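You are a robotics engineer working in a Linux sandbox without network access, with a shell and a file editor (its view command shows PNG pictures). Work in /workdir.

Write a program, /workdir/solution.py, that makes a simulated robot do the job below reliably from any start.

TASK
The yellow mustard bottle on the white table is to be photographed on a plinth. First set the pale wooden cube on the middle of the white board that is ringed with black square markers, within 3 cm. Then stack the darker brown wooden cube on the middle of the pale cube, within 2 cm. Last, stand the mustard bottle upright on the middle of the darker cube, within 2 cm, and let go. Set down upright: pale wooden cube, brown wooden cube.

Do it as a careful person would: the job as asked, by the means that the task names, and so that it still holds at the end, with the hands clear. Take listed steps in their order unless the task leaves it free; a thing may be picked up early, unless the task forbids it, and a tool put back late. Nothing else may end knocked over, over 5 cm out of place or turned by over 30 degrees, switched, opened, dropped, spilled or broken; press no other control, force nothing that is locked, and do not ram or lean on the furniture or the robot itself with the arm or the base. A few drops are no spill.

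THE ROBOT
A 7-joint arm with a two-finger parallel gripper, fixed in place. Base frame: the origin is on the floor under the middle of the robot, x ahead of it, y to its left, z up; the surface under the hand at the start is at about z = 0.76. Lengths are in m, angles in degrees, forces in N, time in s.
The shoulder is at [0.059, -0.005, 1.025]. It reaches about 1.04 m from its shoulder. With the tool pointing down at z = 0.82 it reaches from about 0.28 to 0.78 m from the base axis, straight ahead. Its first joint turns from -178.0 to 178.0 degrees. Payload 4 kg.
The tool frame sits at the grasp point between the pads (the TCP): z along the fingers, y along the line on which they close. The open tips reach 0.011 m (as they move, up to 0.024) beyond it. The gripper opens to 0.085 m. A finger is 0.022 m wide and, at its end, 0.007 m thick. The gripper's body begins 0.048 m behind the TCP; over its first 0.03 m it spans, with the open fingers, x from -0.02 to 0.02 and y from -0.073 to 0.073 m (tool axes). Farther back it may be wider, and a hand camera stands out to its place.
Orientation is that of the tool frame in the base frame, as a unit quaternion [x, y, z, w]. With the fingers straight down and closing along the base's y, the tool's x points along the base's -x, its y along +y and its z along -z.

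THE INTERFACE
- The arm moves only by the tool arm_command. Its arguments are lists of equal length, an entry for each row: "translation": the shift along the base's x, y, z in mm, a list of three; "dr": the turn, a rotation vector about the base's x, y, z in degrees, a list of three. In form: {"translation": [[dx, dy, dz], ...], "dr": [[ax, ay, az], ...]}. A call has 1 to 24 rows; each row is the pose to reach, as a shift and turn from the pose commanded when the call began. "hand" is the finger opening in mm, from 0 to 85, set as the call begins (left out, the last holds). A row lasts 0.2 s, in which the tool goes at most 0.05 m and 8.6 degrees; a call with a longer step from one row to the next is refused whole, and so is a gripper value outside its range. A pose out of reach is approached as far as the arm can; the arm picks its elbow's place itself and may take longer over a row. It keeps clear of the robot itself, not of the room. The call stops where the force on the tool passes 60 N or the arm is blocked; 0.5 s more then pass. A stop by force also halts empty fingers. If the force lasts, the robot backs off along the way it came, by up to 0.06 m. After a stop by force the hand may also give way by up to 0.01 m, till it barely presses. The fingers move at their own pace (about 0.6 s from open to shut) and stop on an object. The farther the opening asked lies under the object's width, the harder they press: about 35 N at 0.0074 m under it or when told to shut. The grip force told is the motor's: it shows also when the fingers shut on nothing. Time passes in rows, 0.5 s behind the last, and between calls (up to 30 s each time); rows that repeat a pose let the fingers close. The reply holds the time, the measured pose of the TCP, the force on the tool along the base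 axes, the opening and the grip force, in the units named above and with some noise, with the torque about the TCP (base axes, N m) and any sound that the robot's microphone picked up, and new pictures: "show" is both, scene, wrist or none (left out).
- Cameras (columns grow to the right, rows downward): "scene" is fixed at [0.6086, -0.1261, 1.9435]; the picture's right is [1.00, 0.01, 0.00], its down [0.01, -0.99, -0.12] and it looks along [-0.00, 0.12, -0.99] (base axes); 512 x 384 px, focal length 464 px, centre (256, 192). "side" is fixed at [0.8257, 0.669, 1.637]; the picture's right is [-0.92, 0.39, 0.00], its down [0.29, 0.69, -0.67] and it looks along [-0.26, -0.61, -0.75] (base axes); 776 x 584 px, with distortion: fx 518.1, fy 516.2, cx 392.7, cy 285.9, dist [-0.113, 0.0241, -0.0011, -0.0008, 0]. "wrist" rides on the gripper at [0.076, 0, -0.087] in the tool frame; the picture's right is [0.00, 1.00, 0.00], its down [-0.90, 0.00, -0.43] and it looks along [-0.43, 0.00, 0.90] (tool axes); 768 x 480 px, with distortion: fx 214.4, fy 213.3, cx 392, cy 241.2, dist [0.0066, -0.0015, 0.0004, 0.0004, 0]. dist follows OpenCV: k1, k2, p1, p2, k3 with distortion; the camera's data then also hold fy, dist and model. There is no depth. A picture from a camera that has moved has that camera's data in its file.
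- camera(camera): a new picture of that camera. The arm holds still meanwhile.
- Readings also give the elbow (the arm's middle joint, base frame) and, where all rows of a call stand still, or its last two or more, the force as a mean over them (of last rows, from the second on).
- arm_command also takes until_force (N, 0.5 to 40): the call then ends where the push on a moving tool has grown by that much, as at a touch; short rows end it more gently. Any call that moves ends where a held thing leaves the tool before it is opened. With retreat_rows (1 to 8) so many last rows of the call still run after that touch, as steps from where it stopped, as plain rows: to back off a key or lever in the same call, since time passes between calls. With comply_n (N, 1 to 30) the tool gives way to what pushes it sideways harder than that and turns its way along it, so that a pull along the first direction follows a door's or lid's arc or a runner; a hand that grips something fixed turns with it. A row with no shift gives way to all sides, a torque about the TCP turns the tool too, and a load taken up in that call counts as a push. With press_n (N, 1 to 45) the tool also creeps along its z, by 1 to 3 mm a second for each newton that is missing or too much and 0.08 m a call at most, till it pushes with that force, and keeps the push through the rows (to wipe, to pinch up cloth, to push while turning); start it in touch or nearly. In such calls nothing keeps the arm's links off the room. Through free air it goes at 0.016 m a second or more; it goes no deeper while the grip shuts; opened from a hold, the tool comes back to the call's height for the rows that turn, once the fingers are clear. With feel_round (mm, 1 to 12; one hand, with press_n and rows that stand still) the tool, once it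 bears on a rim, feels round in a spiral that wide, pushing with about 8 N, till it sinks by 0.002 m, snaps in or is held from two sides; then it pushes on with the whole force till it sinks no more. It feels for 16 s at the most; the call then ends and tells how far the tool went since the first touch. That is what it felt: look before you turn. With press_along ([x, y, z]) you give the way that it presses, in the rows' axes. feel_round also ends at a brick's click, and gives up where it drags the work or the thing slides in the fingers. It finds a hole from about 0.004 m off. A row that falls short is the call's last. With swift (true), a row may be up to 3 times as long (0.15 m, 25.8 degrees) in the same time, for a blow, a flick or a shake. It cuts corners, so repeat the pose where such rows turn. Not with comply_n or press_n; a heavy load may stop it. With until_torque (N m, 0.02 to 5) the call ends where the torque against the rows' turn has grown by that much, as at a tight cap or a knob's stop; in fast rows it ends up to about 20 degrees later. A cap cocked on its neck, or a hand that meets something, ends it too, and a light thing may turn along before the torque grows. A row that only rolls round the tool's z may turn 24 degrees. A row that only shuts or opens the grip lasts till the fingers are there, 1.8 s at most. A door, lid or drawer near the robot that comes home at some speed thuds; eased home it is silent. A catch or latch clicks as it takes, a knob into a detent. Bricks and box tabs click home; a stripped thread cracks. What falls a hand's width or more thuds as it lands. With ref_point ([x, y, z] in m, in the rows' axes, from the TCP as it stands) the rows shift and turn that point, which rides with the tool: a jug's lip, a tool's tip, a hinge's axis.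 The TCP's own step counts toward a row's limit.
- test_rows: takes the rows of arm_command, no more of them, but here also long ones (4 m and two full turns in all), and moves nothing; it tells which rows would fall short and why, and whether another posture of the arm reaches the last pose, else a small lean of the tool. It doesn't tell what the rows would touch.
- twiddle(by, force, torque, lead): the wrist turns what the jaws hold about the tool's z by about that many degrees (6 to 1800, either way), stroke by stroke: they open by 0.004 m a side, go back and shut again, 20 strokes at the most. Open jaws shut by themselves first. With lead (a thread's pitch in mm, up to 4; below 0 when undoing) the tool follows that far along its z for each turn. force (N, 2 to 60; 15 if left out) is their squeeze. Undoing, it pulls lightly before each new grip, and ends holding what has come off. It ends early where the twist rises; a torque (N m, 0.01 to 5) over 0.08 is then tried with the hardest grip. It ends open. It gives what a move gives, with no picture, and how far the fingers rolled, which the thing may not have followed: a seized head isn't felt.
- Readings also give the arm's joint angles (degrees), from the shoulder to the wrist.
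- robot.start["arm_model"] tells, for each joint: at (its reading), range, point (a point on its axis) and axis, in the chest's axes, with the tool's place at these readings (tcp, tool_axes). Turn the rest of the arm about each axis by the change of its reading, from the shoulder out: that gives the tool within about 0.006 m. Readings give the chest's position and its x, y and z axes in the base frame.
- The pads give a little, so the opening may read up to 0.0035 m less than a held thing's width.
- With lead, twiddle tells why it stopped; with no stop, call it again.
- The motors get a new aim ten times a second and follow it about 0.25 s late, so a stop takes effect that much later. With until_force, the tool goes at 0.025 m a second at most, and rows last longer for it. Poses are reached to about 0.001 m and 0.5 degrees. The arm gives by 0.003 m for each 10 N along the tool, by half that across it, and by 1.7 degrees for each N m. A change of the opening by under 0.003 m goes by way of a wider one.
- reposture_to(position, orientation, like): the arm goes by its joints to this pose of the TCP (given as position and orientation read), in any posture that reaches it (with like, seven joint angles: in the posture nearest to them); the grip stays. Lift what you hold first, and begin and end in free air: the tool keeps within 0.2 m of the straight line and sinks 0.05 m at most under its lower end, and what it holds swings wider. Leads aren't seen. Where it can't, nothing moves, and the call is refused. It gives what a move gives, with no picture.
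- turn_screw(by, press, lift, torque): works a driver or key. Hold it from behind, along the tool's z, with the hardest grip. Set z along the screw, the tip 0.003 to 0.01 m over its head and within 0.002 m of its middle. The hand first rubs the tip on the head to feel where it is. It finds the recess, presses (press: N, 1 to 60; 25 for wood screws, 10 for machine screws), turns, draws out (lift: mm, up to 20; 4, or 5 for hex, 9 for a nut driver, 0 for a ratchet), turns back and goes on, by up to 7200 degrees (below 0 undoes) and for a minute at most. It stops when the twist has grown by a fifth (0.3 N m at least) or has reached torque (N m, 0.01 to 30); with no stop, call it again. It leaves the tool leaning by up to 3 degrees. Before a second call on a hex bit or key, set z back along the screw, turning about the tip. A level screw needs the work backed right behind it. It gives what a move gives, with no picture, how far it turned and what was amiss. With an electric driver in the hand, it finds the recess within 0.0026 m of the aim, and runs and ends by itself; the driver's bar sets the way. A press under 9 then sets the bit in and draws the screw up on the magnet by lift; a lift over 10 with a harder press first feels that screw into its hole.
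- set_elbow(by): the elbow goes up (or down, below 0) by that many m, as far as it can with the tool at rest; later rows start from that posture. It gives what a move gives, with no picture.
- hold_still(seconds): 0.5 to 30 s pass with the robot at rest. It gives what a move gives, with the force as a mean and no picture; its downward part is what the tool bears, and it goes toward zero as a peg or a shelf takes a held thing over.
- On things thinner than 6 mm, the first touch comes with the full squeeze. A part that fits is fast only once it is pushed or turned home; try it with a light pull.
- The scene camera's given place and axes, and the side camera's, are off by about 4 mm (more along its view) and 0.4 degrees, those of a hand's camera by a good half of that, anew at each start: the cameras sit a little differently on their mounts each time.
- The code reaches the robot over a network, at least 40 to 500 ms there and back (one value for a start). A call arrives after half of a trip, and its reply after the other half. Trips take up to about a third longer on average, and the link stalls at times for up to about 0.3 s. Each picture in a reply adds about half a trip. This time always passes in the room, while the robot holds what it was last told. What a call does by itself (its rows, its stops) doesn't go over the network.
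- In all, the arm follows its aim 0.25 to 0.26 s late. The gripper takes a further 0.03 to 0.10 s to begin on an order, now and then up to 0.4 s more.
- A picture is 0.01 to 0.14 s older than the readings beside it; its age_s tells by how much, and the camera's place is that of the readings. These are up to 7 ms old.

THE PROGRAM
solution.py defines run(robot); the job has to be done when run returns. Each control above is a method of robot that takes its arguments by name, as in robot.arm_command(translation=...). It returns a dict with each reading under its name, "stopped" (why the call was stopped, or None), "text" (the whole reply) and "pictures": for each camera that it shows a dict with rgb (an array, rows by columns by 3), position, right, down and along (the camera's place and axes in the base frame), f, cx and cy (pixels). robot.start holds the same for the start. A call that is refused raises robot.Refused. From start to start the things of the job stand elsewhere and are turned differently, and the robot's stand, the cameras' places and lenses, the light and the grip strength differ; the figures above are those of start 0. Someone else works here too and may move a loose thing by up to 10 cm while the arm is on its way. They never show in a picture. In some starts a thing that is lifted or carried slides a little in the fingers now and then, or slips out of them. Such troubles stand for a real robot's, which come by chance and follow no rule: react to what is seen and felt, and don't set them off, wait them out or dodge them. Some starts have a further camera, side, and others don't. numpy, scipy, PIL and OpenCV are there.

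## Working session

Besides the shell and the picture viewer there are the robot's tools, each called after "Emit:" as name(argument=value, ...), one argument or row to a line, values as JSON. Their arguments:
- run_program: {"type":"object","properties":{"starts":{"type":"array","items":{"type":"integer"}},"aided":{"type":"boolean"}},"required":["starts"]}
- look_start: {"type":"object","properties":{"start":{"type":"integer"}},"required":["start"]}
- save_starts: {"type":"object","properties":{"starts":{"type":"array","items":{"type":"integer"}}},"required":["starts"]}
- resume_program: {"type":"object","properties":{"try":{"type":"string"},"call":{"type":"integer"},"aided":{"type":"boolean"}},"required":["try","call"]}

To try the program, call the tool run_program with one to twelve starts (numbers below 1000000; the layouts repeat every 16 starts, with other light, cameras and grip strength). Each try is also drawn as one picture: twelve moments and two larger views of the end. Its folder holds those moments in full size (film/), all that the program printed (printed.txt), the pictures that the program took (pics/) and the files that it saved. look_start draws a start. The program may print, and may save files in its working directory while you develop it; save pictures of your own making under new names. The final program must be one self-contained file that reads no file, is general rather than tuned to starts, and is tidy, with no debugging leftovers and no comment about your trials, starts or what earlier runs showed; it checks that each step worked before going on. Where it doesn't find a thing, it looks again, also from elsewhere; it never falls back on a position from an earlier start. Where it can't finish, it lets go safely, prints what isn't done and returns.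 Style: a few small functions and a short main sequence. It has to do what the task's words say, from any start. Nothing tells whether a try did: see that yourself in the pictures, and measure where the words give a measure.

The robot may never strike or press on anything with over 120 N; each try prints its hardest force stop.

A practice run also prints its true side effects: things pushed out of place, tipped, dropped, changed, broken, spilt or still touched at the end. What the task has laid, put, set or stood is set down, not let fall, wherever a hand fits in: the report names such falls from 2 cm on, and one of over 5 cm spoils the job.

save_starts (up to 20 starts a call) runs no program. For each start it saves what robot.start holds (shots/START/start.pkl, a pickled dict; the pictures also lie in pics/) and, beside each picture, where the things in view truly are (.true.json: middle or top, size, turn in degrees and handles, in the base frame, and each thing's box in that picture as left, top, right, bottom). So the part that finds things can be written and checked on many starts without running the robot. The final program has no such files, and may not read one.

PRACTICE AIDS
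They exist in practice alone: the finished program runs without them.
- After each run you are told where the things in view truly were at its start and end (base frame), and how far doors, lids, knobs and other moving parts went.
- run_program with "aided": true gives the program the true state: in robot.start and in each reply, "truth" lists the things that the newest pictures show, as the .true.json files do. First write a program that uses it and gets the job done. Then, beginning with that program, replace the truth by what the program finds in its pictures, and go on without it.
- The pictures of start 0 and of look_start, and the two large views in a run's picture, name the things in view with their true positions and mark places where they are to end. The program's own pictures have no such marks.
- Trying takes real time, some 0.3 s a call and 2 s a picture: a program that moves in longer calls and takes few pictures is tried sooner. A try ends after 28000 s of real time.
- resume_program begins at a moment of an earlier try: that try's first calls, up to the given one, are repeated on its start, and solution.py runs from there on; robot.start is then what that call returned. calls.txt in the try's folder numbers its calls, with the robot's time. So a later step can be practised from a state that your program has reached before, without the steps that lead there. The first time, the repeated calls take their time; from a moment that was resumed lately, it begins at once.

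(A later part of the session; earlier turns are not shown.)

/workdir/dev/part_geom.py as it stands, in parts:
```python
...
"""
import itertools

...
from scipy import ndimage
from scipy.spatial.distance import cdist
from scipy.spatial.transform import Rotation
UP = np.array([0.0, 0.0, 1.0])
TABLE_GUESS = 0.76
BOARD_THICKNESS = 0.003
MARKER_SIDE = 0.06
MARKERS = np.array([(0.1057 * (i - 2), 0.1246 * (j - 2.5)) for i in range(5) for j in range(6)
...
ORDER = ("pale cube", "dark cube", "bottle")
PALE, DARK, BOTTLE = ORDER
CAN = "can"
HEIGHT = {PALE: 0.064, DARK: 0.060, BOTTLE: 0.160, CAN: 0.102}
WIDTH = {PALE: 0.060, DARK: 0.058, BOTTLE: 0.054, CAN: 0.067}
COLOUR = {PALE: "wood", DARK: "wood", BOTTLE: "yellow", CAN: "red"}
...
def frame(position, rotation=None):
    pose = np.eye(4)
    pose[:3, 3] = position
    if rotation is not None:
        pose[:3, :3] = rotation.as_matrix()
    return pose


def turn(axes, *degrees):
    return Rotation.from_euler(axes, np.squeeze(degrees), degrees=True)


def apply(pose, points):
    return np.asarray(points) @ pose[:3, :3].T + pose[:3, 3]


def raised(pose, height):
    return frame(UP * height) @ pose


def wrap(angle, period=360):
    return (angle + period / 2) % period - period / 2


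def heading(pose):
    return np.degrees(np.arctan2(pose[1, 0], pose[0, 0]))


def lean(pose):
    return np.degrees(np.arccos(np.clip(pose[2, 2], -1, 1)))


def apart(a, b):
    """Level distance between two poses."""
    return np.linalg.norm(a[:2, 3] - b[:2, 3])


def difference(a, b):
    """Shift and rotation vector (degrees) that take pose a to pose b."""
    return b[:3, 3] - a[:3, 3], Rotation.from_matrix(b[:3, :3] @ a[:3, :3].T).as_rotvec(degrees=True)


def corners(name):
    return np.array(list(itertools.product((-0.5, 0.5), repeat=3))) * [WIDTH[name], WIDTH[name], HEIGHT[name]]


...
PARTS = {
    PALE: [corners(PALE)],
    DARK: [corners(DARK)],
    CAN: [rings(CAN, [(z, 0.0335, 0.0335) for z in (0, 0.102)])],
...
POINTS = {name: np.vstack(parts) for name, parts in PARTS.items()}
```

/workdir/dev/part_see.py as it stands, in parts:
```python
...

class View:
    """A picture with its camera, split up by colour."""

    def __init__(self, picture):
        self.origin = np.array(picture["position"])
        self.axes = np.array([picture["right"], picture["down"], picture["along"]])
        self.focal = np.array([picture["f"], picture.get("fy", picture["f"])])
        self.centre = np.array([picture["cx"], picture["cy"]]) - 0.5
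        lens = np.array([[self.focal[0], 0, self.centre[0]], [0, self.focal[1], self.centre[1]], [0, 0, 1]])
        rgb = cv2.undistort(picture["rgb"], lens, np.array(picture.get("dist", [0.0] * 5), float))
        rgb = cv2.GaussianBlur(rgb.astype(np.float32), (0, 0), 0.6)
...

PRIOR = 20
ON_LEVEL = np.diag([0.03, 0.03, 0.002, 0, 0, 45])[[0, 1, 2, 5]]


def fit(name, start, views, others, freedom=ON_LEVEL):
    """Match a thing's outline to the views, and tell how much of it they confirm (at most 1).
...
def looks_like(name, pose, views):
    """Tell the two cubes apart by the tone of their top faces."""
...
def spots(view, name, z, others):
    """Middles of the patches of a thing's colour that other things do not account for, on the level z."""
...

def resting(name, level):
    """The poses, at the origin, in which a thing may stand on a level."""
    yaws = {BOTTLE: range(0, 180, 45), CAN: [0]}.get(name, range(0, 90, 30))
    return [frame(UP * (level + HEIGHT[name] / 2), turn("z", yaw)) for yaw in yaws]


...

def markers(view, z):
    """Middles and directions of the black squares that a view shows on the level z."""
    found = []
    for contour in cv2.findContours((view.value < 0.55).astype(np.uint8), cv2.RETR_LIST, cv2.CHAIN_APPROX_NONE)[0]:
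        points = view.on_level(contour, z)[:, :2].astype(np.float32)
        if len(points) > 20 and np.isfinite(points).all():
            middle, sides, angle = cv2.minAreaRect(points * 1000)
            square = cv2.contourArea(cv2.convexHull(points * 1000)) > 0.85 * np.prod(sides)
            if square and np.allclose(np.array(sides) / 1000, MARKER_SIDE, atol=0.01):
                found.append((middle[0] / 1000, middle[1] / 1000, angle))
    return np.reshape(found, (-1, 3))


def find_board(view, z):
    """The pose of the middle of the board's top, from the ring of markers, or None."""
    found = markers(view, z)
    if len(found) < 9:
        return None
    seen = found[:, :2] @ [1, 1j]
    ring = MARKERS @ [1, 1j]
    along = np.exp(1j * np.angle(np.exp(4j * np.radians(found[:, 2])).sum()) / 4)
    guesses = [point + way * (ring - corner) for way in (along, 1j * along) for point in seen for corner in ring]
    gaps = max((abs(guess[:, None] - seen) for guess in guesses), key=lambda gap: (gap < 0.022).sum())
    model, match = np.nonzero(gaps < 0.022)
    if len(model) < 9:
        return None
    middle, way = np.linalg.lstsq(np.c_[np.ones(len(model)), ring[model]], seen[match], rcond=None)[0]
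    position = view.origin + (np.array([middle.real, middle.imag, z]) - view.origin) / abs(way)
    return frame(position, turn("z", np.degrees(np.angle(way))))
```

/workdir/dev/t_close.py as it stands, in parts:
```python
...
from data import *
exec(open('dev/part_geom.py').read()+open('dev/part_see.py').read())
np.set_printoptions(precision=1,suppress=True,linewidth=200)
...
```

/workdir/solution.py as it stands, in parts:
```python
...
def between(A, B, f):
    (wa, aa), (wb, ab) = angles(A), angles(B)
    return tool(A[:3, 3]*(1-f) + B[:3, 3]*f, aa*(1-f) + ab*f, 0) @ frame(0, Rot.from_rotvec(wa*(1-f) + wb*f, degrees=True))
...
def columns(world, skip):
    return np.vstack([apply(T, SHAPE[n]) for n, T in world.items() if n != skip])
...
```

```bash
cd /workdir/dev; python - <<'E'
s=open('part_geom.py').read()
s=s.replace('''TABLE_GUESS = 0.76
BOARD_THICKNESS = 0.003
''','''NOMINAL_LEVEL = 0.7615  # between the table's top and that of the thin board
''')
s=s.replace('''CAN = "can"
''','''CAN = "can"
BASE = {DARK: PALE, BOTTLE: DARK}
''')
s=s.replace('''def corners(name):
    return np.array(list(itertools.product((-0.5, 0.5), repeat=3))) * [WIDTH[name], WIDTH[name], HEIGHT[name]]
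''','''def faces(name):
    """Points on the top and bottom of a cube."""
    steps = np.linspace(-0.5, 0.5, 5) * WIDTH[name]
    return np.array(list(itertools.product(steps, steps, (-HEIGHT[name] / 2, HEIGHT[name] / 2))))
''').replace('corners(PALE)','faces(PALE)').replace('corners(DARK)','faces(DARK)')
s=s.replace('''def lean(pose):
    return np.degrees(np.arccos(np.clip(pose[2, 2], -1, 1)))


''','''def upright(pose, z):
    """The pose stood straight, with its middle at the height z."""
    return frame([*pose[:2, 3], z], turn("z", heading(pose)))


''')
open('part_geom.py','w').write(s)

s=open('part_see.py').read()
a=s.index('def resting('); b=s.index('def markers(')
s=s[:a]+'''def guesses(name, views, heights, others):
    """Poses in which a thing may stand, with its middle at one of the heights."""
    for z in heights:
        tried = []
        for spot in itertools.chain(*(spots(view, name, z, others) for view in views)):
            if all(np.linalg.norm(spot - earlier) > 0.015 for earlier in tried):
                tried.append(spot)
                yield from (frame(spot, turn("z", yaw)) for yaw in YAWS[name])


def find(name, views, starts, others):
    """The pose that suits a thing best, sought from each of the starts, or None."""
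    best, best_score = None, 0.02 if name == CAN else 0.25
    for start in starts:
        pose, score = fit(name, start, views, others)
        if score > best_score and looks_like(name, pose, views):
            best, best_score = upright(pose, start[2, 3]), score
        if best_score > 0.65:
            break
    return best


'''+s[b:]
s=s.replace('''PRIOR = 20
ON_LEVEL = np.diag([0.03, 0.03, 0.002, 0, 0, 45])[[0, 1, 2, 5]]


def fit(name, start, views, others, freedom=ON_LEVEL):''','''def fit(name, start, views, others, freedom=ANYWHERE):''')
s=s.replace('''seeing

class View''','''seeing

# The twists (m and degrees) that a standing thing may be away from where it is looked for.
ANYWHERE = np.diag([0.03, 0.03, 0.002, 0, 0, 45])[[0, 1, 2, 5]]
NEARBY = np.diag([0.006, 0.006, 0.002, 0, 0, 5])[[0, 1, 2, 5]]
PRIOR = 20
YAWS = {PALE: (0, 30, 60), DARK: (0, 30, 60), BOTTLE: (0, 45, 90, 135), CAN: (0,)}


class View''')
s=s.replace("    guesses = [point + way","    layouts = [point + way").replace("abs(guess[:, None] - seen) for guess in guesses","abs(layout[:, None] - seen) for layout in layouts")
s=s.replace('''    along = np.exp(1j''','''    square = np.exp(1j''').replace("for way in (along, 1j * along)","for way in (square, 1j * square)")
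open('part_see.py','w').write(s)
E
cat > part_move.py <<'E'


# ---------------------------------------------------------------- moving

SHOULDER = np.array([0.06, 0.0, 1.025])
UPPER_ARM, FOREARM, WRIST_TO_TOOL = 0.42, 0.314, 0.31
OPEN = 85

# The open fingers, palm, wrist and camera as balls (x, y, z, radius) in the tool frame.
FINGER = [(0.044, 0.004, 0.011), (0.046, -0.012, 0.012), (0.05, -0.03, 0.014), (0.054, -0.05, 0.02),
          (0.052, -0.075, 0.022), (0.04, -0.1, 0.025)]
HAND = np.array([(0, side * y, z, radius) for side in (-1, 1) for y, z, radius in FINGER]
                + [(0, y, -0.068, 0.022) for y in (-0.025, 0, 0.025)]
                + [(0, 0, z, 0.048) for z in np.arange(-0.11, -0.33, -0.03)]
                + [(0.08, 0, -0.1, 0.025), (0.065, 0, -0.18, 0.04)])


def bearing(pose):
    return np.degrees(np.arctan2(pose[1, 3] - SHOULDER[1], pose[0, 3] - SHOULDER[0]))


def tool(position, azimuth, tilt):
    """The tool with its fingers tilted from straight down towards an azimuth, and the camera on top."""
    return frame(position, turn("ZYX", azimuth, -tilt, 180))


def facing(pose):
    """The tool's azimuth, counted on from its bearing so that the wrist never winds up."""
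    return bearing(pose) + wrap(np.degrees(np.arctan2(pose[0, 1], -pose[1, 1])) - bearing(pose))


def coordinates(way):
    """Tool poses as rows of position, azimuth and tilt, and the way covered at each; 2 degrees count as 1 cm."""
    rows = np.array([np.r_[pose[:3, 3], facing(pose), difference(np.eye(4), tool(0, facing(pose), 0).T @ pose)[1]]
                     for pose in way])
    steps = np.diff(rows, axis=0)
    lengths = np.maximum(np.linalg.norm(steps[:, :3], axis=1), np.linalg.norm(steps[:, 3:], axis=1) / 200)
    return rows, np.r_[0, np.cumsum(lengths + 1e-9)]


def length(way):
    return coordinates(way)[1][-1]


def along(way, shares):
    """The tool's poses at these shares of a way."""
    rows, covered = coordinates(way)
    rows = np.transpose([np.interp(shares * covered[-1], covered, column) for column in rows.T])
    return [tool(row[:3], row[3], 0) @ frame(0, Rotation.from_rotvec(row[4:], degrees=True)) for row in rows]


def evenly(way):
    return along(way, np.linspace(0, 1, int(length(way) / 0.015) + 2))


def in_reach(pose):
    """Whether the arm gets there without stretching out or folding back over its shoulder."""
    wrist = pose[:3, 3] - WRIST_TO_TOOL * pose[:3, 2] - SHOULDER
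    distance = np.linalg.norm(wrist)
    if not 0.28 < distance < 0.718:
        return False
    spread = np.arccos((UPPER_ARM ** 2 + distance ** 2 - FOREARM ** 2) / (2 * UPPER_ARM * distance))
    return np.arcsin(wrist[2] / distance) + spread < np.radians(86)


def clearance(pose, obstacles):
    """The gap between the hand and the obstacles, which are the tops of columns."""
    balls = apply(pose, HAND[:, :3])
    gaps = np.hypot(cdist(balls[:, :2], obstacles[:, :2]), np.maximum(balls[:, 2:] - obstacles[:, 2], 0))
    return (gaps - HAND[:, 3:]).min()


def lift_needed(pose, balls, obstacles, margin):
    """How far balls that ride with the tool must rise to pass over the obstacles."""
    middles = apply(pose, balls[:, :3])
    room = (balls[:, 3:] + margin) ** 2 - cdist(middles[:, :2], obstacles[:, :2], "sqeuclidean")
    return np.where(room > 0, obstacles[:, 2] + np.sqrt(abs(room)) - middles[:, 2:], 0).max(initial=0)


class Arm:
    """The robot, with its newest readings."""

    def __init__(self, robot):
        self.robot = robot
        self.read(robot.start)

    def read(self, reply):
        self.pose = frame(reply["position"], Rotation.from_quat(reply["orientation"]))
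        self.opening, self.joints = reply["opening"], reply["joint angles"]
        return bool(reply["stopped"])

    def rows(self, poses):
        steps = [difference(self.pose, pose) for pose in poses]
        return {"translation": [(1000 * shift).tolist() for shift, _ in steps],
                "dr": [spin.tolist() for _, spin in steps]}

    def can_follow(self, way):
        poses = along([self.pose, *way], np.linspace(0, 1, 25)[1:])
        return "would fall short" not in self.robot.test_rows(**self.rows(poses))

    def move(self, way, pace=0.03, **options):
        """Follow a way, easing in and out, at about pace metres a row; tell whether the move was stopped."""
        way = [self.pose, *way]
        count = int(1.3 * length(way) / pace) + 2
        speeds = np.minimum(np.minimum(np.arange(count), np.arange(count)[::-1]) + 1, max(count / 5, 1))
        poses = np.array(along(way, np.cumsum(speeds) / speeds.sum()))
        return any(self.read(self.robot.arm_command(**self.rows(part), **options))
                   for part in np.array_split(poses, -(-count // 24)))

    def grip(self, opening):
        self.read(self.robot.arm_command(**self.rows([self.pose] * 4), hand=opening))

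    def look(self):
        return View(self.robot.camera(camera="wrist")["pictures"]["wrist"])

    def untwist(self, pose):
        """If the arm is twisted, take it to a pose in free air with its elbow up and its wrist straight."""
        for height in (0, 0.01, 0.02, 0.03):
            if (np.abs(self.joints[2::2]) < (30, 45, 90)).all():
                return
            with contextlib.suppress(self.robot.Refused):
                self.read(self.robot.reposture_to(
                    position=raised(pose, height)[:3, 3].tolist(), like=[bearing(pose), 10, 0, 85, 0, 70, 0],
                    orientation=Rotation.from_matrix(pose[:3, :3]).as_quat().tolist()))
E
cat > part_job.py <<'E'


# ---------------------------------------------------------------- the scene

TOLERANCE = {PALE: 0.018, DARK: 0.012, BOTTLE: 0.012}
POSTS = ((0.58, 28), (0.46, 8))  # reach and tilt of the tool for a survey
BOARD_SPOTS = [(x, y, 0) for x in (-0.2, -0.1, 0.1, 0.2) for y in (-0.2, 0, 0.2)]


class Stuck(Exception):
    """The job cannot go on; the message says why."""


class Scene:
    """What the pictures have shown of the table so far."""

    def __init__(self, pictures):
        self.level, self.board, self.things, self.set_down = NOMINAL_LEVEL, None, {}, set()
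        squares = np.vstack([markers(View(picture), self.level) for picture in pictures.values()])
        self.ahead = bearing(frame(np.median(squares, axis=0))) if len(squares) else 0.0

    def others(self, name):
        return {other: pose for other, pose in self.things.items() if other != name}

    def obstacles(self, but=None):
        return np.vstack([np.zeros(3)] + [apply(pose, POINTS[name]) for name, pose in self.others(but).items()])

    def on_table(self, name, pose):
        return upright(pose, self.level + HEIGHT[name] / 2)

    def stacked_height(self, name):
        """The height of a thing's middle in the finished stack."""
        if name not in BASE:
            return self.level + HEIGHT[name] / 2
        return self.stacked_height(BASE[name]) + (HEIGHT[BASE[name]] + HEIGHT[name]) / 2

    def goal(self, name):
        return upright(self.things[BASE[name]] if name in BASE else self.board, self.stacked_height(name))

    def is_stacked(self, name):
        return name in BASE and self.things[name][2, 3] > self.stacked_height(name) - 0.02

    def is_done(self, name):
        return (name in self.set_down and apart(self.things[name], self.goal(name)) < TOLERANCE[name]
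                and (name not in BASE or self.is_stacked(name) and self.is_done(BASE[name])))

    def locate_board(self, views):
        for view in views:
            board = find_board(view, self.level)
            if board is not None:
                self.board, self.ahead = board, bearing(board)
                if abs(board[2, 3] - self.level) > 0.015:
                    self.level = board[2, 3]
                return True
        return False

    def locate(self, name, views):
        """Find a thing where it was last, or anywhere on the table or the stack; tell whether it is there."""
        heights = sorted({self.level + HEIGHT[name] / 2, self.stacked_height(name)})
        last = [self.things[name]] if name in self.things else []
        others = self.others(name)
        pose = find(name, views, itertools.chain(last, guesses(name, views, heights, others)), others)
        if pose is not None:
            self.things[name] = pose
        return pose is not None

    def locate_under(self, upper, views):
        """Find the partly hidden cube on which a thing stands."""
        name = BASE[upper]
        start = self.things.get(name, self.things[upper])
        start = upright(start if apart(start, self.things[upper]) < 0.03 else self.things[upper],
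                        self.stacked_height(name))
        self.things[name] = upright(fit(name, start, views, self.others(name), NEARBY)[0], start[2, 3])

    def update(self, views, missing):
        """Find what is missing, from the top of the stack down, and return what is missing still."""
        missing = set(missing)
        if self.locate_board(views):
            missing.discard("board")
        self.locate(CAN, views)
        for name in reversed(ORDER):
            if name in missing and self.locate(name, views):
                missing.discard(name)
                while self.is_stacked(name):
                    self.locate_under(name, views)
                    name = BASE[name]
                    missing.discard(name)
        return missing


def post(scene, azimuth, reach, tilt):
    azimuth = np.clip(azimuth, -85, 85)
    return tool(np.r_[SHOULDER[:2], scene.level + 0.36] + turn("z", azimuth).apply([reach, 0, 0]), azimuth, tilt)


def travel(arm, scene, target):
    """Take the empty hand to a pose, over whatever stands in between."""
    obstacles = scene.obstacles()
    way = [raised(pose, lift_needed(pose, HAND, obstacles, 0.02)) for pose in evenly([arm.pose, target])[1:-1]]
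    arm.move([*way, target])


def survey(arm, scene):
    """Look over the table, and from further places as long as something is missing."""
    missing = {"board", *ORDER}
    for swing in (0, -30, 30, -60, 60):
        azimuth, views = scene.ahead + swing, []
        for reach, tilt in POSTS:
            travel(arm, scene, post(scene, azimuth, reach, tilt))
            views.append(arm.look())
        missing = scene.update(views, missing)
        if not missing:
            return
    raise Stuck("I cannot find the " + " or the ".join(sorted(missing)) + ".")


# ---------------------------------------------------------------- planning

CARRY_HEIGHT = 0.055


def hover(name, grasp):
    """The pose from which the hand comes to a grasp, with its tips above the thing's top."""
    return raised(grasp @ frame([0, 0, -0.06]), 0.07 if name == BOTTLE else 0.03)


def grasps(name, pose):
    """Tool poses that take a thing across its width, each with a cost."""
    tilts, step, height = ((60, 70, 50), 180, 0.025) if name == BOTTLE else ((35, 25, 45, 15, 55, 0, 65), 90, 0)
    for tilt, side in itertools.product(tilts, range(0, 360, step)):
        grasp = tool(pose[:3, 3] + UP * height, heading(pose) + side, tilt) @ frame([0, 0, -0.008])
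        yield grasp, abs(facing(grasp) - bearing(grasp)) / 90 + abs(tilt - tilts[0]) / 15


def crowding(name, grasp, obstacles):
    """The cost of having the open hand at a pose, and of its way in and out; infinite where it cannot be."""
    way = along([grasp, hover(name, grasp)], np.linspace(0, 1, 4))
    gap = min(clearance(pose, obstacles) for pose in way)
    return 100 * max(0.025 - gap, 0) if gap > 0.004 and all(map(in_reach, way)) else np.inf


def plan(arm, scene, name, places):
    """The best grasp of a thing, and the pose at one of the places in which that grasp can set it down."""
    pose, obstacles, options = scene.things[name], scene.obstacles(name), []
    for grasp, cost in grasps(name, pose):
        cost += crowding(name, grasp, obstacles) + min(5 * length([arm.pose, hover(name, grasp)]), 0.4)
        for place, swing in itertools.product(places if cost < np.inf else [], (0, 15, -15, 30, -30, 50, -50)):
            rest = frame(place[:3, 3], turn("z", heading(pose) + bearing(place) + swing - facing(grasp)))
            release = rest @ np.linalg.inv(pose) @ grasp
            options.append((cost + abs(swing) / 40 + crowding(name, release, obstacles), grasp, release, rest))
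    for cost, grasp, release, rest in sorted(options, key=lambda option: option[0])[:20]:
        way = [hover(name, grasp), grasp, raised(grasp, CARRY_HEIGHT), raised(release, CARRY_HEIGHT), release]
        if cost < np.inf and arm.can_follow(way):
            return grasp, rest
    raise Stuck(f"I see no way to move the {name}.")


def carry_way(scene, load, rest):
    """The held thing's poses on the lowest way to above its rest, round or over what stands between."""
    start, end = (load.tool_for(scene.on_table(load.name, pose)) for pose in (load.pose, rest))
    obstacles, routes, options = scene.obstacles(load.name), [[start, end]], []
    middle = along([start, end], np.array([0.5]))[0]
    routes += [[start, frame(np.r_[spot[:2] - middle[:2, 3], 0]) @ middle, end]
               for spot in apply(scene.board, BOARD_SPOTS)]
    for way in map(evenly, routes):
        steps = np.arange(len(way))
        lifts = np.array([lift_needed(pose, load.balls, obstacles, min(0.005 + 0.008 * step, 0.03))
                          for pose, step in zip(way, steps)]).clip(CARRY_HEIGHT)
        for index, pose in ((0, load.pose), (-1, rest)):
            lifts[index] = max(lifts[index], pose[2, 3] - scene.on_table(load.name, pose)[2, 3] + 0.033)
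        lifts = (lifts - 0.03 * (abs(steps[:, None] - steps) - 1).clip(0)).max(1)
        way = [raised(pose, lift) for pose, lift in zip(way, lifts)]
        options.append((lifts.sum() + 10 * sum(not in_reach(pose) for pose in way), way))
    return [pose @ load.grip for pose in min(options, key=lambda option: option[0])[1]]


def legs(way, steps):
    """Split a way into the first lift, stretches of so many steps, and one unbroken stretch in over its end."""
    last_stop = max((index for index, pose in enumerate(way) if apart(pose, way[-1]) > 0.11), default=0)
    stops = sorted({0, *range(last_stop, 1, -steps), len(way) - 1})
    return [way[start + 1:stop + 1] for start, stop in zip([-1, *stops], stops)]


def next_move(scene):
    """The thing to move next and the places where it may go; what is in its way is put aside first."""
    name = next(name for name in ORDER if not scene.is_done(name))
    for later in reversed(ORDER[ORDER.index(name) + 1:]):
        if scene.is_stacked(later) or apart(scene.things[later], scene.goal(name)) < 0.085:
            places = [scene.on_table(later, frame(spot)) for spot in apply(scene.board, BOARD_SPOTS)]
            return later, [place for place in places if all(
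                apart(place, other) > 0.15 for other in (scene.board, *scene.others(later).values()))]
    return name, [scene.goal(name)]


# ---------------------------------------------------------------- handling

TOUCH = 3
SLIDE_LIMIT = 0.015


class Load:
    """A thing between the fingers."""

    def __init__(self, arm, scene, name, seen):
        self.arm, self.scene, self.name, self.in_sight = arm, scene, name, True
        self.sight_error = seen[2, 3] - scene.things[name][2, 3]
        self.grip = self.first_grip = np.linalg.inv(arm.pose) @ raised(seen, -self.sight_error)
        self.balls = np.vstack([HAND, np.c_[apply(self.grip, POINTS[name]), np.full(len(POINTS[name]), 0.004)]])

    @property
    def pose(self):
        return self.arm.pose @ self.grip

    def tool_for(self, pose):
        return pose @ np.linalg.inv(self.grip)

    def is_held(self):
        return self.arm.opening > 0.012

    def is_firm(self):
        slide = (self.arm.pose @ self.first_grip - self.pose)[2, 3]
        return self.in_sight and slide < SLIDE_LIMIT and abs(self.arm.opening - WIDTH[self.name]) < 0.007

    def watch(self, view):
        """See how far the thing has slid and swung in the fingers."""
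        across, swing = self.arm.pose[:3, 1], 3 if self.name == BOTTLE else 1
        freedom = block_diag([0.004 * across, 0.004 * np.cross(across, UP), 0.02 * UP], [swing * across, UP])
        starts = [raised(self.arm.pose @ self.first_grip, self.sight_error - slide) for slide in (0, 0.02, 0.045)]
        pose, score = max((fit(self.name, start, [view], self.scene.others(self.name), freedom) for start in starts),
                          key=lambda match: match[1])
        self.in_sight = score > 0.2
        if self.in_sight:
            self.grip = np.linalg.inv(self.arm.pose) @ raised(pose, -self.sight_error)
        self.scene.things[self.name] = self.pose


def seen_at_rest(arm, scene, name):
    """Look at a thing until two pictures running show it in the same place."""
    for count in range(6):
        before = scene.things[name]
        if not scene.locate(name, [arm.look()]):
            return False
        if count and apart(before, scene.things[name]) < 0.002:
            return True
    return False


def line_up(arm, scene, name, places):
    """Bring the hand above a thing, following it if it is moved; return the plan for it, or None."""
    grasp, rest = plan(arm, scene, name, places)
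    for _ in range(5):
        travel(arm, scene, hover(name, grasp))
        if not seen_at_rest(arm, scene, name):
            return None
        grasp, rest = plan(arm, scene, name, places)
        if length([arm.pose, hover(name, grasp)]) < 0.025:
            return grasp, rest
    return None


def pick(arm, scene, name, grasp):
    """Feel the way down round a thing and grip it; return the load, or None with the hand drawn back."""
    arm.move([hover(name, grasp)])
    if not arm.move([grasp], pace=0.005, until_force=5):
        seen, score = fit(name, scene.things[name], [arm.look()], scene.others(name), NEARBY)
        if score > 0.25 and apart(seen, scene.things[name]) < 0.008:
            scene.set_down.discard(name)
            arm.grip(0)
            load = Load(arm, scene, name, seen)
            if load.is_firm():
                return load
    let_go(arm, name)
    return None


def carry(arm, scene, load, rest):
    """Carry leg by leg, watching the load and its base; return where to set it down, short of rest if need be."""
    name, planned = load.name, rest
    base = BASE.get(name) if rest[2, 3] > scene.on_table(name, rest)[2, 3] + 0.02 else None
    for leg in legs(carry_way(scene, load, rest), 5 if name == BOTTLE else 9):
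        stopped = arm.move([load.tool_for(pose) for pose in leg], pace=0.025)
        if not load.is_held():
            break
        view = arm.look()
        load.watch(view)
        if base and 0.06 < apart(load.pose, rest) < 0.25 and scene.locate(base, [view]):
            rest = frame(np.r_[(scene.things[base] - rest)[:2, 3], 0]) @ rest
        below = scene.on_table(name, load.pose)
        if stopped or not load.is_firm() or apart(rest, planned) > 0.02:
            if lift_needed(load.tool_for(below), load.balls, scene.obstacles(name), 0.008) == 0:
                return below
    return rest


def set_down(arm, scene, load, rest):
    """Lower the load until it touches; tell whether it has come to its rest in the fingers."""
    for target in (rest, rest, scene.on_table(load.name, rest)):
        if not load.is_held():
            return False
        touched = (arm.move([load.tool_for(raised(target, 0.01))], pace=0.005, until_force=TOUCH)
                   or arm.move([load.tool_for(raised(target, -0.012))], pace=0.002, until_force=TOUCH))
        load.watch(arm.look())
        if touched and load.is_held() and load.pose[2, 3] - target[2, 3] < 0.008:
            return True
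    return False


def let_go(arm, name):
    arm.grip(OPEN)
    arm.move([hover(name, arm.pose)], pace=0.015)


def transfer(arm, scene, name, places):
    """Make one try at moving a thing to one of the places, ending with the hand open and above it."""
    arm.untwist(arm.pose)
    grasp, rest = line_up(arm, scene, name, places) or (None, None)
    load = None if grasp is None else pick(arm, scene, name, grasp)
    if load is None:
        print(f"The {name} was not where I reached for it.")
        return
    try:
        rest = carry(arm, scene, load, rest)
    except arm.robot.Refused:
        rest = scene.on_table(name, load.pose)
    if set_down(arm, scene, load, rest):
        scene.set_down.add(name)
        scene.things[name] = upright(load.pose, rest[2, 3])
    else:
        print(f"The {name} slipped out of the fingers.")
        scene.things[name] = scene.on_table(name, load.pose)
    let_go(arm, name)


def run(robot):
    arm, scene = Arm(robot), Scene(robot.start["pictures"])
    try:
        arm.untwist(post(scene, scene.ahead, *POSTS[0]))
        for _ in range(25):
            survey(arm, scene)
            if scene.is_done(BOTTLE):
                print("The bottle stands on the two cubes in the middle of the board.")
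                return
            transfer(arm, scene, *next_move(scene))
    except (Stuck, robot.Refused) as reason:
        print(reason)
    print("Not in place:", ", ".join(name for name in ORDER if not scene.is_done(name)))
E
sed -i 's/^import itertools$/import contextlib\nimport itertools/; s/^from scipy.spatial.distance/from scipy.linalg import block_diag\nfrom scipy.spatial.distance/' part_geom.py
cat > shim.py <<'E'


# ======== development shim ========
import pickle as _pk, functools as _ft, time as _tm, traceback as _tb
_N={'pale wooden cube':PALE,'dark wooden cube':DARK,'mustard bottle':BOTTLE,'soup can':CAN}
_S=dict(log=[],truth={},clock=0,f=None,call=0)
def _say(*a): print(f"[{_S['call']} {_S['clock']:.0f}s]",*a,file=_S['f'],flush=True)
def _note(m,kw,r):
    _S['clock']=r.get('clock',_S['clock'])
    for t in r.get('truth',[]):
        if t['name'] in _N: _S['truth'][_N[t['name']]]=t
        elif t['name']=='marker board' and 'top' in t: _S['truth']['board']=dict(centre=t['top'],yaw=t['yaw'],tilt=0)
    _S['log'].append((m,kw,dict(r,pictures={k:dict(p,rgb=cv2.imencode('.png',p['rgb'])[1]) for k,p in r.get('pictures',{}).items()})))
    if r.get('stopped'): _say('   stop:',r['stopped'][:70],r.get('contact_force'),r.get('opening'))
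    if 'would fall short' in r: _say('   short:',str(r['would fall short'])[:110])
    if m=='reposture_to': _say('   reposture',r['joint angles'])
class _Robot:
    def __init__(s,r): s.r=r; s.start=r.start; s.Refused=r.Refused; _note('start',{},r.start)
    def __getattr__(s,m):
        def call(**kw):
            _S['call']+=1
            try: r=getattr(s.r,m)(**kw)
            except s.Refused as e: _S['log'].append((m,kw,str(e))); _say('   refused',m,str(e)[:120]); raise
            _note(m,kw,r); return r
        return call
def _err(n,T):
    t=_S['truth'].get(n)
    if t is None: return f"{n} at {T[:3,3].round(3)}"
    return f"{n} err {((T[:3,3]-t['centre'])*1000).round(0)} yaw {wrap(heading(T)-t['yaw'],180 if n in(BOTTLE,'board') else 90):.0f} tilt {np.degrees(np.arccos(min(T[2,2],1))):.0f}/{t['tilt']}"
def _wrap(owner,name,after):
    f=owner[name] if isinstance(owner,dict) else getattr(owner,name)
    def g(*a,**k):
        t=_tm.process_time(); r=f(*a,**k); after(r,_tm.process_time()-t,*a,**k); return r
    owner.__setitem__(name,g) if isinstance(owner,dict) else setattr(owner,name,g)
_scores=[]
_wrap(globals(),'fit',lambda r,t,*a,**k:_scores.append(r[1]))
def _sc():
    s=max(_scores,default=-9); n=len(_scores); _scores.clear(); return f"score {s:.2f}/{n}"
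_wrap(Scene,'locate',lambda r,t,s,n,v:_say(' locate',_err(n,s.things[n]) if r else n+' NONE',_sc(),f'{t:.1f}s'))
_wrap(Scene,'locate_under',lambda r,t,s,n,v:_say(' under',_err(BASE[n],s.things[BASE[n]]),_sc()))
_wrap(Scene,'locate_board',lambda r,t,s,v:_say(' board',_err('board',s.board) if r else 'NONE'))
_wrap(Load,'watch',lambda r,t,s,v:_say(' held',_err(s.name,s.pose),_sc(),f"slide {(s.arm.pose@s.first_grip-s.pose)[2,3]*1000:.0f} open {s.arm.opening} foot {s.pose[2,3]-HEIGHT[s.name]/2-s.scene.level:.3f} {t:.1f}s"))
_wrap(globals(),'plan',lambda r,t,a,s,n,p:_say('PLAN',n,'grasp',coordinates([r[0]])[0][0].round(3)[[0,1,2,3,5]],'rel %.0f'%(facing(r[0])-bearing(r[0])),'rest',r[1][:3,3].round(3),f'{t:.1f}s'))
_wrap(globals(),'pick',lambda r,t,a,s,n,g:_say('PICK',n,r is not None,_sc(),a.opening,a.joints,r and round(r.sight_error,4)))
_wrap(globals(),'carry_way',lambda r,t,s,l,rest:_say('WAY',len(r),[round((p[2,3]-HEIGHT[l.name]/2-s.level)*100) for p in r],f'{t:.1f}s'))
_wrap(globals(),'set_down',lambda r,t,a,s,l,rest:_say('SET',l.name,r,rest[:3,3].round(3),a.joints))
_wrap(globals(),'survey',lambda r,t,a,s:_say('SURVEY',{n:(s.is_done(n),round(apart(s.things[n],s.goal(n))*1000)) for n in ORDER},a.joints))
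def _moved(r,t,a,way,*x,**k):
    d,w=difference(a.pose,way[-1])
    if not r and (np.linalg.norm(d)>.004 or np.linalg.norm(w)>2): _say('   OFF',(d*1000).round(0),w.round(0),a.joints)
_wrap(Arm,'move',_moved)
_run=run
def run(robot):
    np.set_printoptions(suppress=True,precision=3); _S['f']=open('dev.txt','w')
    try: _run(_Robot(robot))
    except Exception: _say(_tb.format_exc()); print('CRASH')
    _pk.dump(_S['log'],open('calls.pkl','wb'))
E
cat > build.sh <<'E'
cd /workdir/dev; cat part_geom.py part_see.py part_move.py part_job.py > clean.py
if [ "$1" = clean ]; then cp clean.py ../solution.py; else cat clean.py shim.py $2 > ../solution.py; fi
python -c "import ast;ast.parse(open('/workdir/solution.py').read())"; wc -l clean.py
E
sh build.sh; cd ..; python - <<'E'
import pickle,glob,time
exec(open('dev/clean.py').read())
import json
for k in range(16):
    s=pickle.load(open(f'shots/{k}/start.pkl','rb')); t=time.time(); sc=Scene(s['pictures'])
    tr=json.load(open(glob.glob(f'shots/{k}/pics/*scene*.true.json')[0]))
    tr=tr if isinstance(tr,list) else tr.get('things',tr)
    b=[x for x in tr if x['name']=='marker board']
    print(k,round(sc.ahead),[round(bearing(frame(x['top']))) for x in b if 'top' in x],[len(markers(View(p),.76)) for p in s['pictures'].values()],round(time.time()-t,1))
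E
```

```text
787 clean.py
0 -5 [-1] [18, 10, 19] 1.4
1 31 [32] [17, 12, 17] 1.4
2 -6 [-1] [18, 9, 18] 1.2
3 71 [77] [18, 10, 12] 1.8
4 -4 [-8] [14, 13, 11] 1.7
5 -3 [-8] [13, 13, 15] 1.2
6 -9 [-8] [18, 8, 16] 1.2
7 45 [44] [18, 15, 12] 1.4
8 65 [61] [18, 14, 13] 1.3
9 55 [50] [13, 13, 18] 1.2
10 35 [38] [17, 13, 16] 1.6
11 63 [64] [17, 7, 18] 1.3
12 32 [34] [17, 11, 17] 1.2
13 44 [44] [17, 7, 16] 1.3
14 -5 [-1] [15, 8, 17] 1.4
15 57 [54] [13, 13, 16] 1.7
```

Emit:
run_program(
  starts=[0,9],
  aided=true,
)

```text
start 0: the program ran to its end; ended at 261 s after 130 calls; force stops 0; side effects: none; picture: runs/007_start0/film.png
truly, at the start (base frame, m): pale wooden cube middle [0.455, 0.167, 0.792], turned -118.0 degrees; marker board top [0.869, -0.011, 0.763], turned -2.0 degrees; dark wooden cube middle [0.449, -0.262, 0.79], turned -98.0 degrees; mustard bottle middle [0.814, 0.178, 0.843], turned 0.0 degrees
truly, at the end (base frame, m): pale wooden cube middle [0.871, -0.011, 0.795], turned 179.0 degrees; marker board top [0.869, -0.011, 0.763], turned -2.0 degrees; dark wooden cube middle [0.874, -0.01, 0.857], turned -91.0 degrees; mustard bottle middle [0.876, -0.013, 0.967], turned 0.0 degrees; nozzle cap middle [0.876, -0.013, 1.056], turned 0.0 degrees; soup can middle [0.504, 0.3, 0.811], turned 0.0 degrees
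The pale cube slipped out of the fingers.
The bottle slipped out of the fingers.
The bottle stands on the two cubes in the middle of the board.

start 9: the program ran to its end; ended at 313 s after 155 calls; force stops 0; side effects: none; picture: runs/007_start9/film.png
truly, at the start (base frame, m): pale wooden cube middle [0.246, 0.395, 0.792], turned -88.0 degrees; marker board top [0.554, 0.584, 0.763], turned 43.0 degrees; dark wooden cube middle [0.297, 0.222, 0.79], turned -175.0 degrees; mustard bottle middle [0.483, 0.728, 0.843], turned 45.0 degrees
truly, at the end (base frame, m): pale wooden cube middle [0.557, 0.584, 0.795], turned -130.0 degrees; marker board top [0.554, 0.584, 0.763], turned 43.0 degrees; dark wooden cube middle [0.557, 0.586, 0.857], turned -40.0 degrees; mustard bottle middle [0.56, 0.586, 0.967], turned 47.0 degrees; nozzle cap middle [0.56, 0.586, 1.056], turned 47.0 degrees
The pale cube was not where I reached for it.
The dark cube slipped out of the fingers.
The bottle stands on the two cubes in the middle of the board.
```

```bash
cd /workdir; cut -c1-170 runs/007_start0/dev.txt
```

```text
[1 9s]    reposture [1.2, 16.8, 9.5, 79.3, -4.0, 56.2, 2.9]
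[5 13s]  board board err [ 5.  2. -1.] yaw 0 tilt 0/0
[5 13s]  locate can at [0.507 0.301 0.812] score 0.12/6 0.2s
[5 13s]  locate bottle err [ 5.  3. -2.] yaw 0 tilt 0/0 score 0.59/36 5.1s
[5 13s]  locate dark cube err [4. 2. 1.] yaw -1 tilt 0/0 score 0.74/42 1.8s
[5 13s]  locate pale cube err [4. 2. 1.] yaw 1 tilt 0/0 score 0.70/1 0.1s
[5 13s] SURVEY {'pale cube': (False, 452), 'dark cube': (False, 430), 'bottle': (False, 573)} [0.9, 13.8, 9.2, 77.2, -2.8, 81.1, 2.8]
[6 13s] PLAN pale cube grasp [ 0.457  0.165  0.8   62.571 35.   ] rel 40 rest [ 0.874 -0.009  0.794] 0.7s
[8 25s]  locate pale cube err [-1.  4.  1.] yaw 0 tilt 0/0 score 0.97/1 0.0s
[9 25s]  locate pale cube err [-1.  4.  1.] yaw 0 tilt 0/0 score 0.96/1 0.0s
[10 25s] PLAN pale cube grasp [ 0.452  0.167  0.8   62.242 35.   ] rel 39 rest [ 0.874 -0.009  0.794] 0.8s
[14 36s] PICK pale cube True score 0.89/1 0.0664 [-36.5, 53.8, -56.5, 131.5, -58.0, -13.4, 122.9] -0.0009
[14 36s] WAY 32 [6, 6, 6, 6, 6, 6, 6, 6, 6, 6, 6, 6, 6, 6, 6, 6, 6, 6, 6, 6, 6, 6, 6, 6, 6, 6, 6, 6, 6, 6, 6, 6] 0.5s
[16 38s]  held pale cube err [-1.  4.  2.] yaw -0 tilt 0/0 score 0.60/3 slide -0 open 0.0662 foot 0.054 0.1s
[18 40s]  held pale cube err [-1.  4.  1.] yaw 0 tilt 0/0 score 0.62/3 slide 0 open 0.0662 foot 0.055 0.1s
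[19 43s]    stop: stopped in row 8: the held thing left the tool; the commanded pose is  [-0.1, -1.6, -0.2] 0.0003
[19 43s] SET pale cube False [ 0.874 -0.009  0.794] [-12.8, 36.0, -15.4, 110.5, -59.3, 14.7, 95.4]
[25 52s]  board board err [ 5.  2. -0.] yaw 0 tilt 0/0
[25 52s]  locate can err [2. 2. 1.] yaw -10 tilt 0/0 score 0.11/7 0.4s
[25 52s]  locate bottle err [ 4.  3. -2.] yaw -0 tilt 0/0 score 0.54/29 4.0s
[25 52s]  locate dark cube err [4. 2. 1.] yaw -1 tilt 0/0 score 0.64/40 1.8s
[25 52s]  locate pale cube err [3. 1. 1.] yaw -0 tilt 0/0 score 0.72/2 0.1s
[25 52s] SURVEY {'pale cube': (False, 356), 'dark cube': (False, 400), 'bottle': (False, 573)} [17.9, 14.3, 25.6, 77.6, -7.2, 81.4, 6.5]
[26 52s] PLAN pale cube grasp [ 0.542  0.125  0.8   48.684 35.   ] rel 34 rest [ 0.874 -0.009  0.794] 0.7s
[28 64s]  locate pale cube err [-1.  3.  1.] yaw -0 tilt 0/0 score 0.96/1 0.0s
[29 64s]  locate pale cube err [-1.  3.  1.] yaw -0 tilt 0/0 score 0.96/1 0.0s
[30 64s] PLAN pale cube grasp [ 0.538  0.127  0.8   48.719 35.   ] rel 34 rest [ 0.874 -0.009  0.794] 0.8s
[34 74s] PICK pale cube True score 0.80/1 0.0659 [-33.7, 50.7, -47.1, 122.1, -53.2, -7.6, 109.6] -0.0007
[34 74s] WAY 25 [6, 6, 6, 6, 6, 6, 6, 6, 6, 6, 6, 6, 6, 6, 6, 6, 6, 6, 6, 6, 6, 6, 6, 6, 6] 0.3s
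[36 76s]  held pale cube err [-0.  4.  1.] yaw -0 tilt 0/0 score 0.64/3 slide 1 open 0.0659 foot 0.054 0.1s
[38 78s]  held pale cube err [1. 4. 1.] yaw 1 tilt 0/0 score 0.55/3 slide 0 open 0.0659 foot 0.055 0.1s
[40 81s]  held pale cube err [1. 4. 1.] yaw 1 tilt 0/0 score 0.53/3 slide 0 open 0.0659 foot 0.055 0.1s
[42 84s]  held pale cube err [3. 3. 1.] yaw 0 tilt 0/0 score 0.64/3 slide 1 open 0.0656 foot 0.055 0.1s
[44 91s]    stop: stopped in row 8: the force on the tool changed by as much as was aske [-0.3, 0.7, 1.2] 0.0656
[45 91s]  held pale cube err [3. 2. 2.] yaw 0 tilt 0/0 score 0.60/3 slide 1 open 0.0656 foot 0.003 0.1s
[45 91s] SET pale cube True [ 0.874 -0.009  0.794] [11.0, 62.5, 27.5, 63.4, -49.2, 28.0, 32.8]
[51 102s]  board board err [ 5.  2. -1.] yaw 0 tilt 0/0
[51 102s]  locate can err [2. 4. 1.] yaw -9 tilt 0/0 score 0.12/8 0.3s
[51 102s]  locate bottle err [ 4.  3. -2.] yaw 0 tilt 0/0 score 0.55/29 2.6s
[51 102s]  locate dark cube err [4. 2. 1.] yaw -1 tilt 0/0 score 0.61/40 1.4s
[51 102s]  locate pale cube err [ 4.  2. -2.] yaw 1 tilt 0/0 score 0.56/22 0.8s
[51 102s] SURVEY {'pale cube': (True, 2), 'dark cube': (False, 491), 'bottle': (False, 573)} [33.1, 16.7, 47.9, 78.2, -14.1, 82.6, 13.1]
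[52 111s]    reposture [-0.7, 14.1, 0.6, 76.8, -0.5, 81.2, 0.7]
[53 111s] PLAN dark cube grasp [ 0.449 -0.26   0.798 -9.045 35.   ] rel 25 rest [ 0.875 -0.009  0.855] 0.6s
[55 115s]  locate dark cube err [4. 2. 1.] yaw 0 tilt 0/0 score 0.94/1 0.0s
[56 115s]  locate dark cube err [4. 2. 1.] yaw 0 tilt 0/0 score 0.93/1 0.0s
[57 115s] PLAN dark cube grasp [ 0.448 -0.259  0.798 -7.686 35.   ] rel 26 rest [ 0.875 -0.009  0.855] 0.6s
[61 126s] PICK dark cube True score 0.74/1 0.0632 [-84.6, 52.9, -53.6, 130.2, -43.3, -22.1, 92.5] -0.0012
[61 126s] WAY 34 [6, 6, 6, 6, 6, 6, 6, 6, 6, 6, 6, 6, 6, 6, 6, 6, 6, 6, 6, 6, 6, 6, 6, 6, 6, 8, 9, 10, 10, 10, 10, 10, 10, 10] 0.5s
[63 128s]  held dark cube err [3. 2. 2.] yaw -0 tilt 0/0 score 0.54/3 slide -0 open 0.0632 foot 0.054 0.1s
[65 131s]  held dark cube err [3. 2. 2.] yaw 0 tilt 0/0 score 0.55/3 slide -0 open 0.0632 foot 0.054 0.1s
[67 133s]  held dark cube err [3. 3. 2.] yaw 0 tilt 0/0 score 0.53/3 slide 0 open 0.0628 foot 0.055 0.1s
[69 137s]  held dark cube err [3. 3. 2.] yaw -0 tilt 0/0 score 0.42/3 slide -0 open 0.0628 foot 0.081 0.1s
[69 137s]  locate pale cube err [ 5.  4. -2.] yaw -0 tilt 0/0 score 0.66/1 0.0s
[71 140s]  held dark cube err [3. 3. 1.] yaw 0 tilt 0/0 score 0.60/3 slide 0 open 0.0628 foot 0.098 0.1s
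[73 145s]    stop: stopped in row 9: the force on the tool changed by as much as was aske [-0.2, -0.2, 0.8] 0.0623
[74 145s]  held dark cube err [3. 3. 1.] yaw 0 tilt 0/0 score 0.60/3 slide 0 open 0.0623 foot 0.067 0.1s
[74 145s] SET dark cube True [ 0.876 -0.007  0.855] [-18.4, 64.7, -46.9, 58.2, -116.9, -41.3, 146.7]
[80 155s]  board board err [ 5.  2. -1.] yaw 0 tilt 0/0
[80 155s]  locate can err [ 3. -2.  1.] yaw -10 tilt 0/0 score 0.09/7 0.2s
[80 155s]  locate bottle err [ 4.  3. -2.] yaw 0 tilt 0/0 score 0.49/29 2.7s
[80 155s]  locate dark cube err [ 5.  2. -2.] yaw 1 tilt 0/0 score 0.30/31 1.0s
[80 155s]  under pale cube err [ 7.  2. -2.] yaw 0 tilt 0/0 score 0.17/1
[80 155s] SURVEY {'pale cube': (True, 4), 'dark cube': (True, 2), 'bottle': (False, 198)} [-44.3, 29.0, -74.8, 75.7, -148.4, -87.9, 153.9]
[81 171s]    reposture [-1.1, 13.8, 0.1, 77.2, -0.4, 80.6, 0.8]
[82 171s] PLAN bottle grasp [ 0.812  0.181  0.87   0.418 60.   ] rel -13 rest [ 0.879 -0.008  0.965] 0.1s
[84 175s]  locate bottle err [ 4.  3. -2.] yaw 0 tilt 0/0 score 0.56/13 0.9s
[85 175s]  locate bottle err [ 4.  3. -2.] yaw 0 tilt 0/0 score 0.60/13 0.8s
[86 175s] PLAN bottle grasp [ 0.811  0.181  0.87   0.479 60.   ] rel -13 rest [ 0.879 -0.008  0.965] 0.1s
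[91 188s] PICK bottle True score 0.63/1 0.0545 [46.2, 60.1, 45.2, 93.4, 13.9, -19.9, -54.9] 0.0037
[91 188s] WAY 15 [6, 6, 6, 6, 6, 8, 11, 14, 15, 16, 16, 16, 16, 16, 16] 0.5s
[93 191s]  held bottle err [-4.  0. 39.] yaw -4 tilt 0/2 score 0.08/3 slide 0 open 0.0464 foot 0.054 0.3s
[93 191s]  locate dark cube err [ 4. -3. -2.] yaw -0 tilt 0/0 score 0.53/25 1.0s
[94 194s]    stop: stopped in row 6: the force on the tool changed by as much as was aske [0.2, 0.2, -2.1] 0.0464
[95 194s]  held bottle err [-3.  0. 39.] yaw -4 tilt 0/1 score 0.15/3 slide 0 open 0.0464 foot 0.042 0.3s
[96 196s]    stop: stopped in row 3: the force on the tool changed by as much as was aske [0.5, -0.8, -2.0] 0.0464
[97 196s]  held bottle err [-2.  0. 40.] yaw -3 tilt 0/0 score 0.17/3 slide 0 open 0.0464 foot 0.041 0.3s
[98 198s]    stop: stopped in row 3: the force on the tool changed by as much as was aske [-0.6, 0.4, -2.7] 0.0464
[99 198s]  held bottle err [-2.  1. 40.] yaw -3 tilt 0/0 score 0.15/3 slide 0 open 0.0464 foot 0.041 0.3s
[99 198s] SET bottle False [0.817 0.181 0.841] [45.5, 54.5, 43.4, 93.0, 16.0, -15.6, -52.5]
[105 209s]  board board err [ 5.  2. -1.] yaw 0 tilt 0/0
[105 209s]  locate can err [ 3. -4.  1.] yaw 5 tilt 0/0 score 0.09/6 0.3s
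[105 209s]  locate bottle err [ 4.  3. -2.] yaw 1 tilt 0/0 score 0.50/29 4.3s
[105 209s]  locate dark cube err [ 5.  2. -2.] yaw -0 tilt 0/0 score 0.29/34 1.7s
[105 209s]  under pale cube err [ 6.  2. -2.] yaw 0 tilt 0/0 score 0.16/1
[105 209s] SURVEY {'pale cube': (True, 4), 'dark cube': (True, 2), 'bottle': (False, 201)} [-7.5, 14.1, -8.8, 77.0, 2.3, 80.8, -1.6]
[106 209s] PLAN bottle grasp [ 0.815  0.184  0.87   4.088 60.   ] rel -10 rest [ 0.879 -0.008  0.965] 0.1s
[108 220s]  locate bottle err [ 4.  3. -2.] yaw 1 tilt 0/0 score 0.56/13 0.9s
[109 220s]  locate bottle err [ 4.  3. -2.] yaw 1 tilt 0/0 score 0.59/9 0.6s
[110 220s] PLAN bottle grasp [ 0.815  0.184  0.87   3.842 60.   ] rel -10 rest [ 0.879 -0.008  0.965] 0.1s
[115 233s] PICK bottle True score 0.56/1 0.0542 [43.9, 59.4, 43.1, 93.6, 16.7, -23.3, -53.5] 0.0039
[115 233s] WAY 15 [6, 6, 6, 6, 6, 8, 11, 14, 15, 16, 16, 16, 16, 16, 16] 0.6s
[117 235s]  held bottle err [ 1.  4. -1.] yaw 0 tilt 0/0 score 0.36/3 slide -1 open 0.0542 foot 0.055 0.3s
[117 235s]  locate dark cube err [ 4. -3. -2.] yaw -1 tilt 0/0 score 0.56/37 1.4s
[119 240s]  held bottle err [ 1.  3. -2.] yaw -0 tilt 1/0 score 0.44/3 slide -0 open 0.0542 foot 0.112 0.3s
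[119 240s]  locate dark cube err [ 3.  0. -2.] yaw 2 tilt 0/0 score 0.37/22 0.8s
[121 244s]  held bottle err [ 2.  3. -1.] yaw -0 tilt 1/1 score 0.45/3 slide -1 open 0.0542 foot 0.158 0.3s
[123 250s]    stop: stopped in row 11: the force on the tool changed by as much as was ask [0.9, -0.3, -3.0] 0.0542
[124 250s]  held bottle err [ 1.  3. -1.] yaw -0 tilt 1/0 score 0.45/3 slide -0 open 0.0542 foot 0.124 0.3s
[124 250s] SET bottle True [ 0.877 -0.01   0.965] [5.7, 43.2, 11.7, 82.6, 45.7, -7.9, -51.5]
[130 261s]  board board err [ 5.  2. -0.] yaw 0 tilt 0/0
[130 261s]  locate can err [3. 1. 1.] yaw 2 tilt 0/0 score 0.12/7 0.4s
[130 261s]  locate bottle err [ 5.  3. -2.] yaw -1 tilt 0/0 score 0.48/29 3.8s
[130 261s]  under dark cube err [ 3.  0. -2.] yaw 2 tilt 0/0 score 0.00/1
[130 261s]  under pale cube err [ 7.  2. -2.] yaw 0 tilt 0/0 score 0.16/1
[130 261s] SURVEY {'pale cube': (True, 5), 'dark cube': (True, 1), 'bottle': (True, 4)} [-32.2, 20.2, -47.4, 75.3, 16.9, 83.2, -14.3]
```

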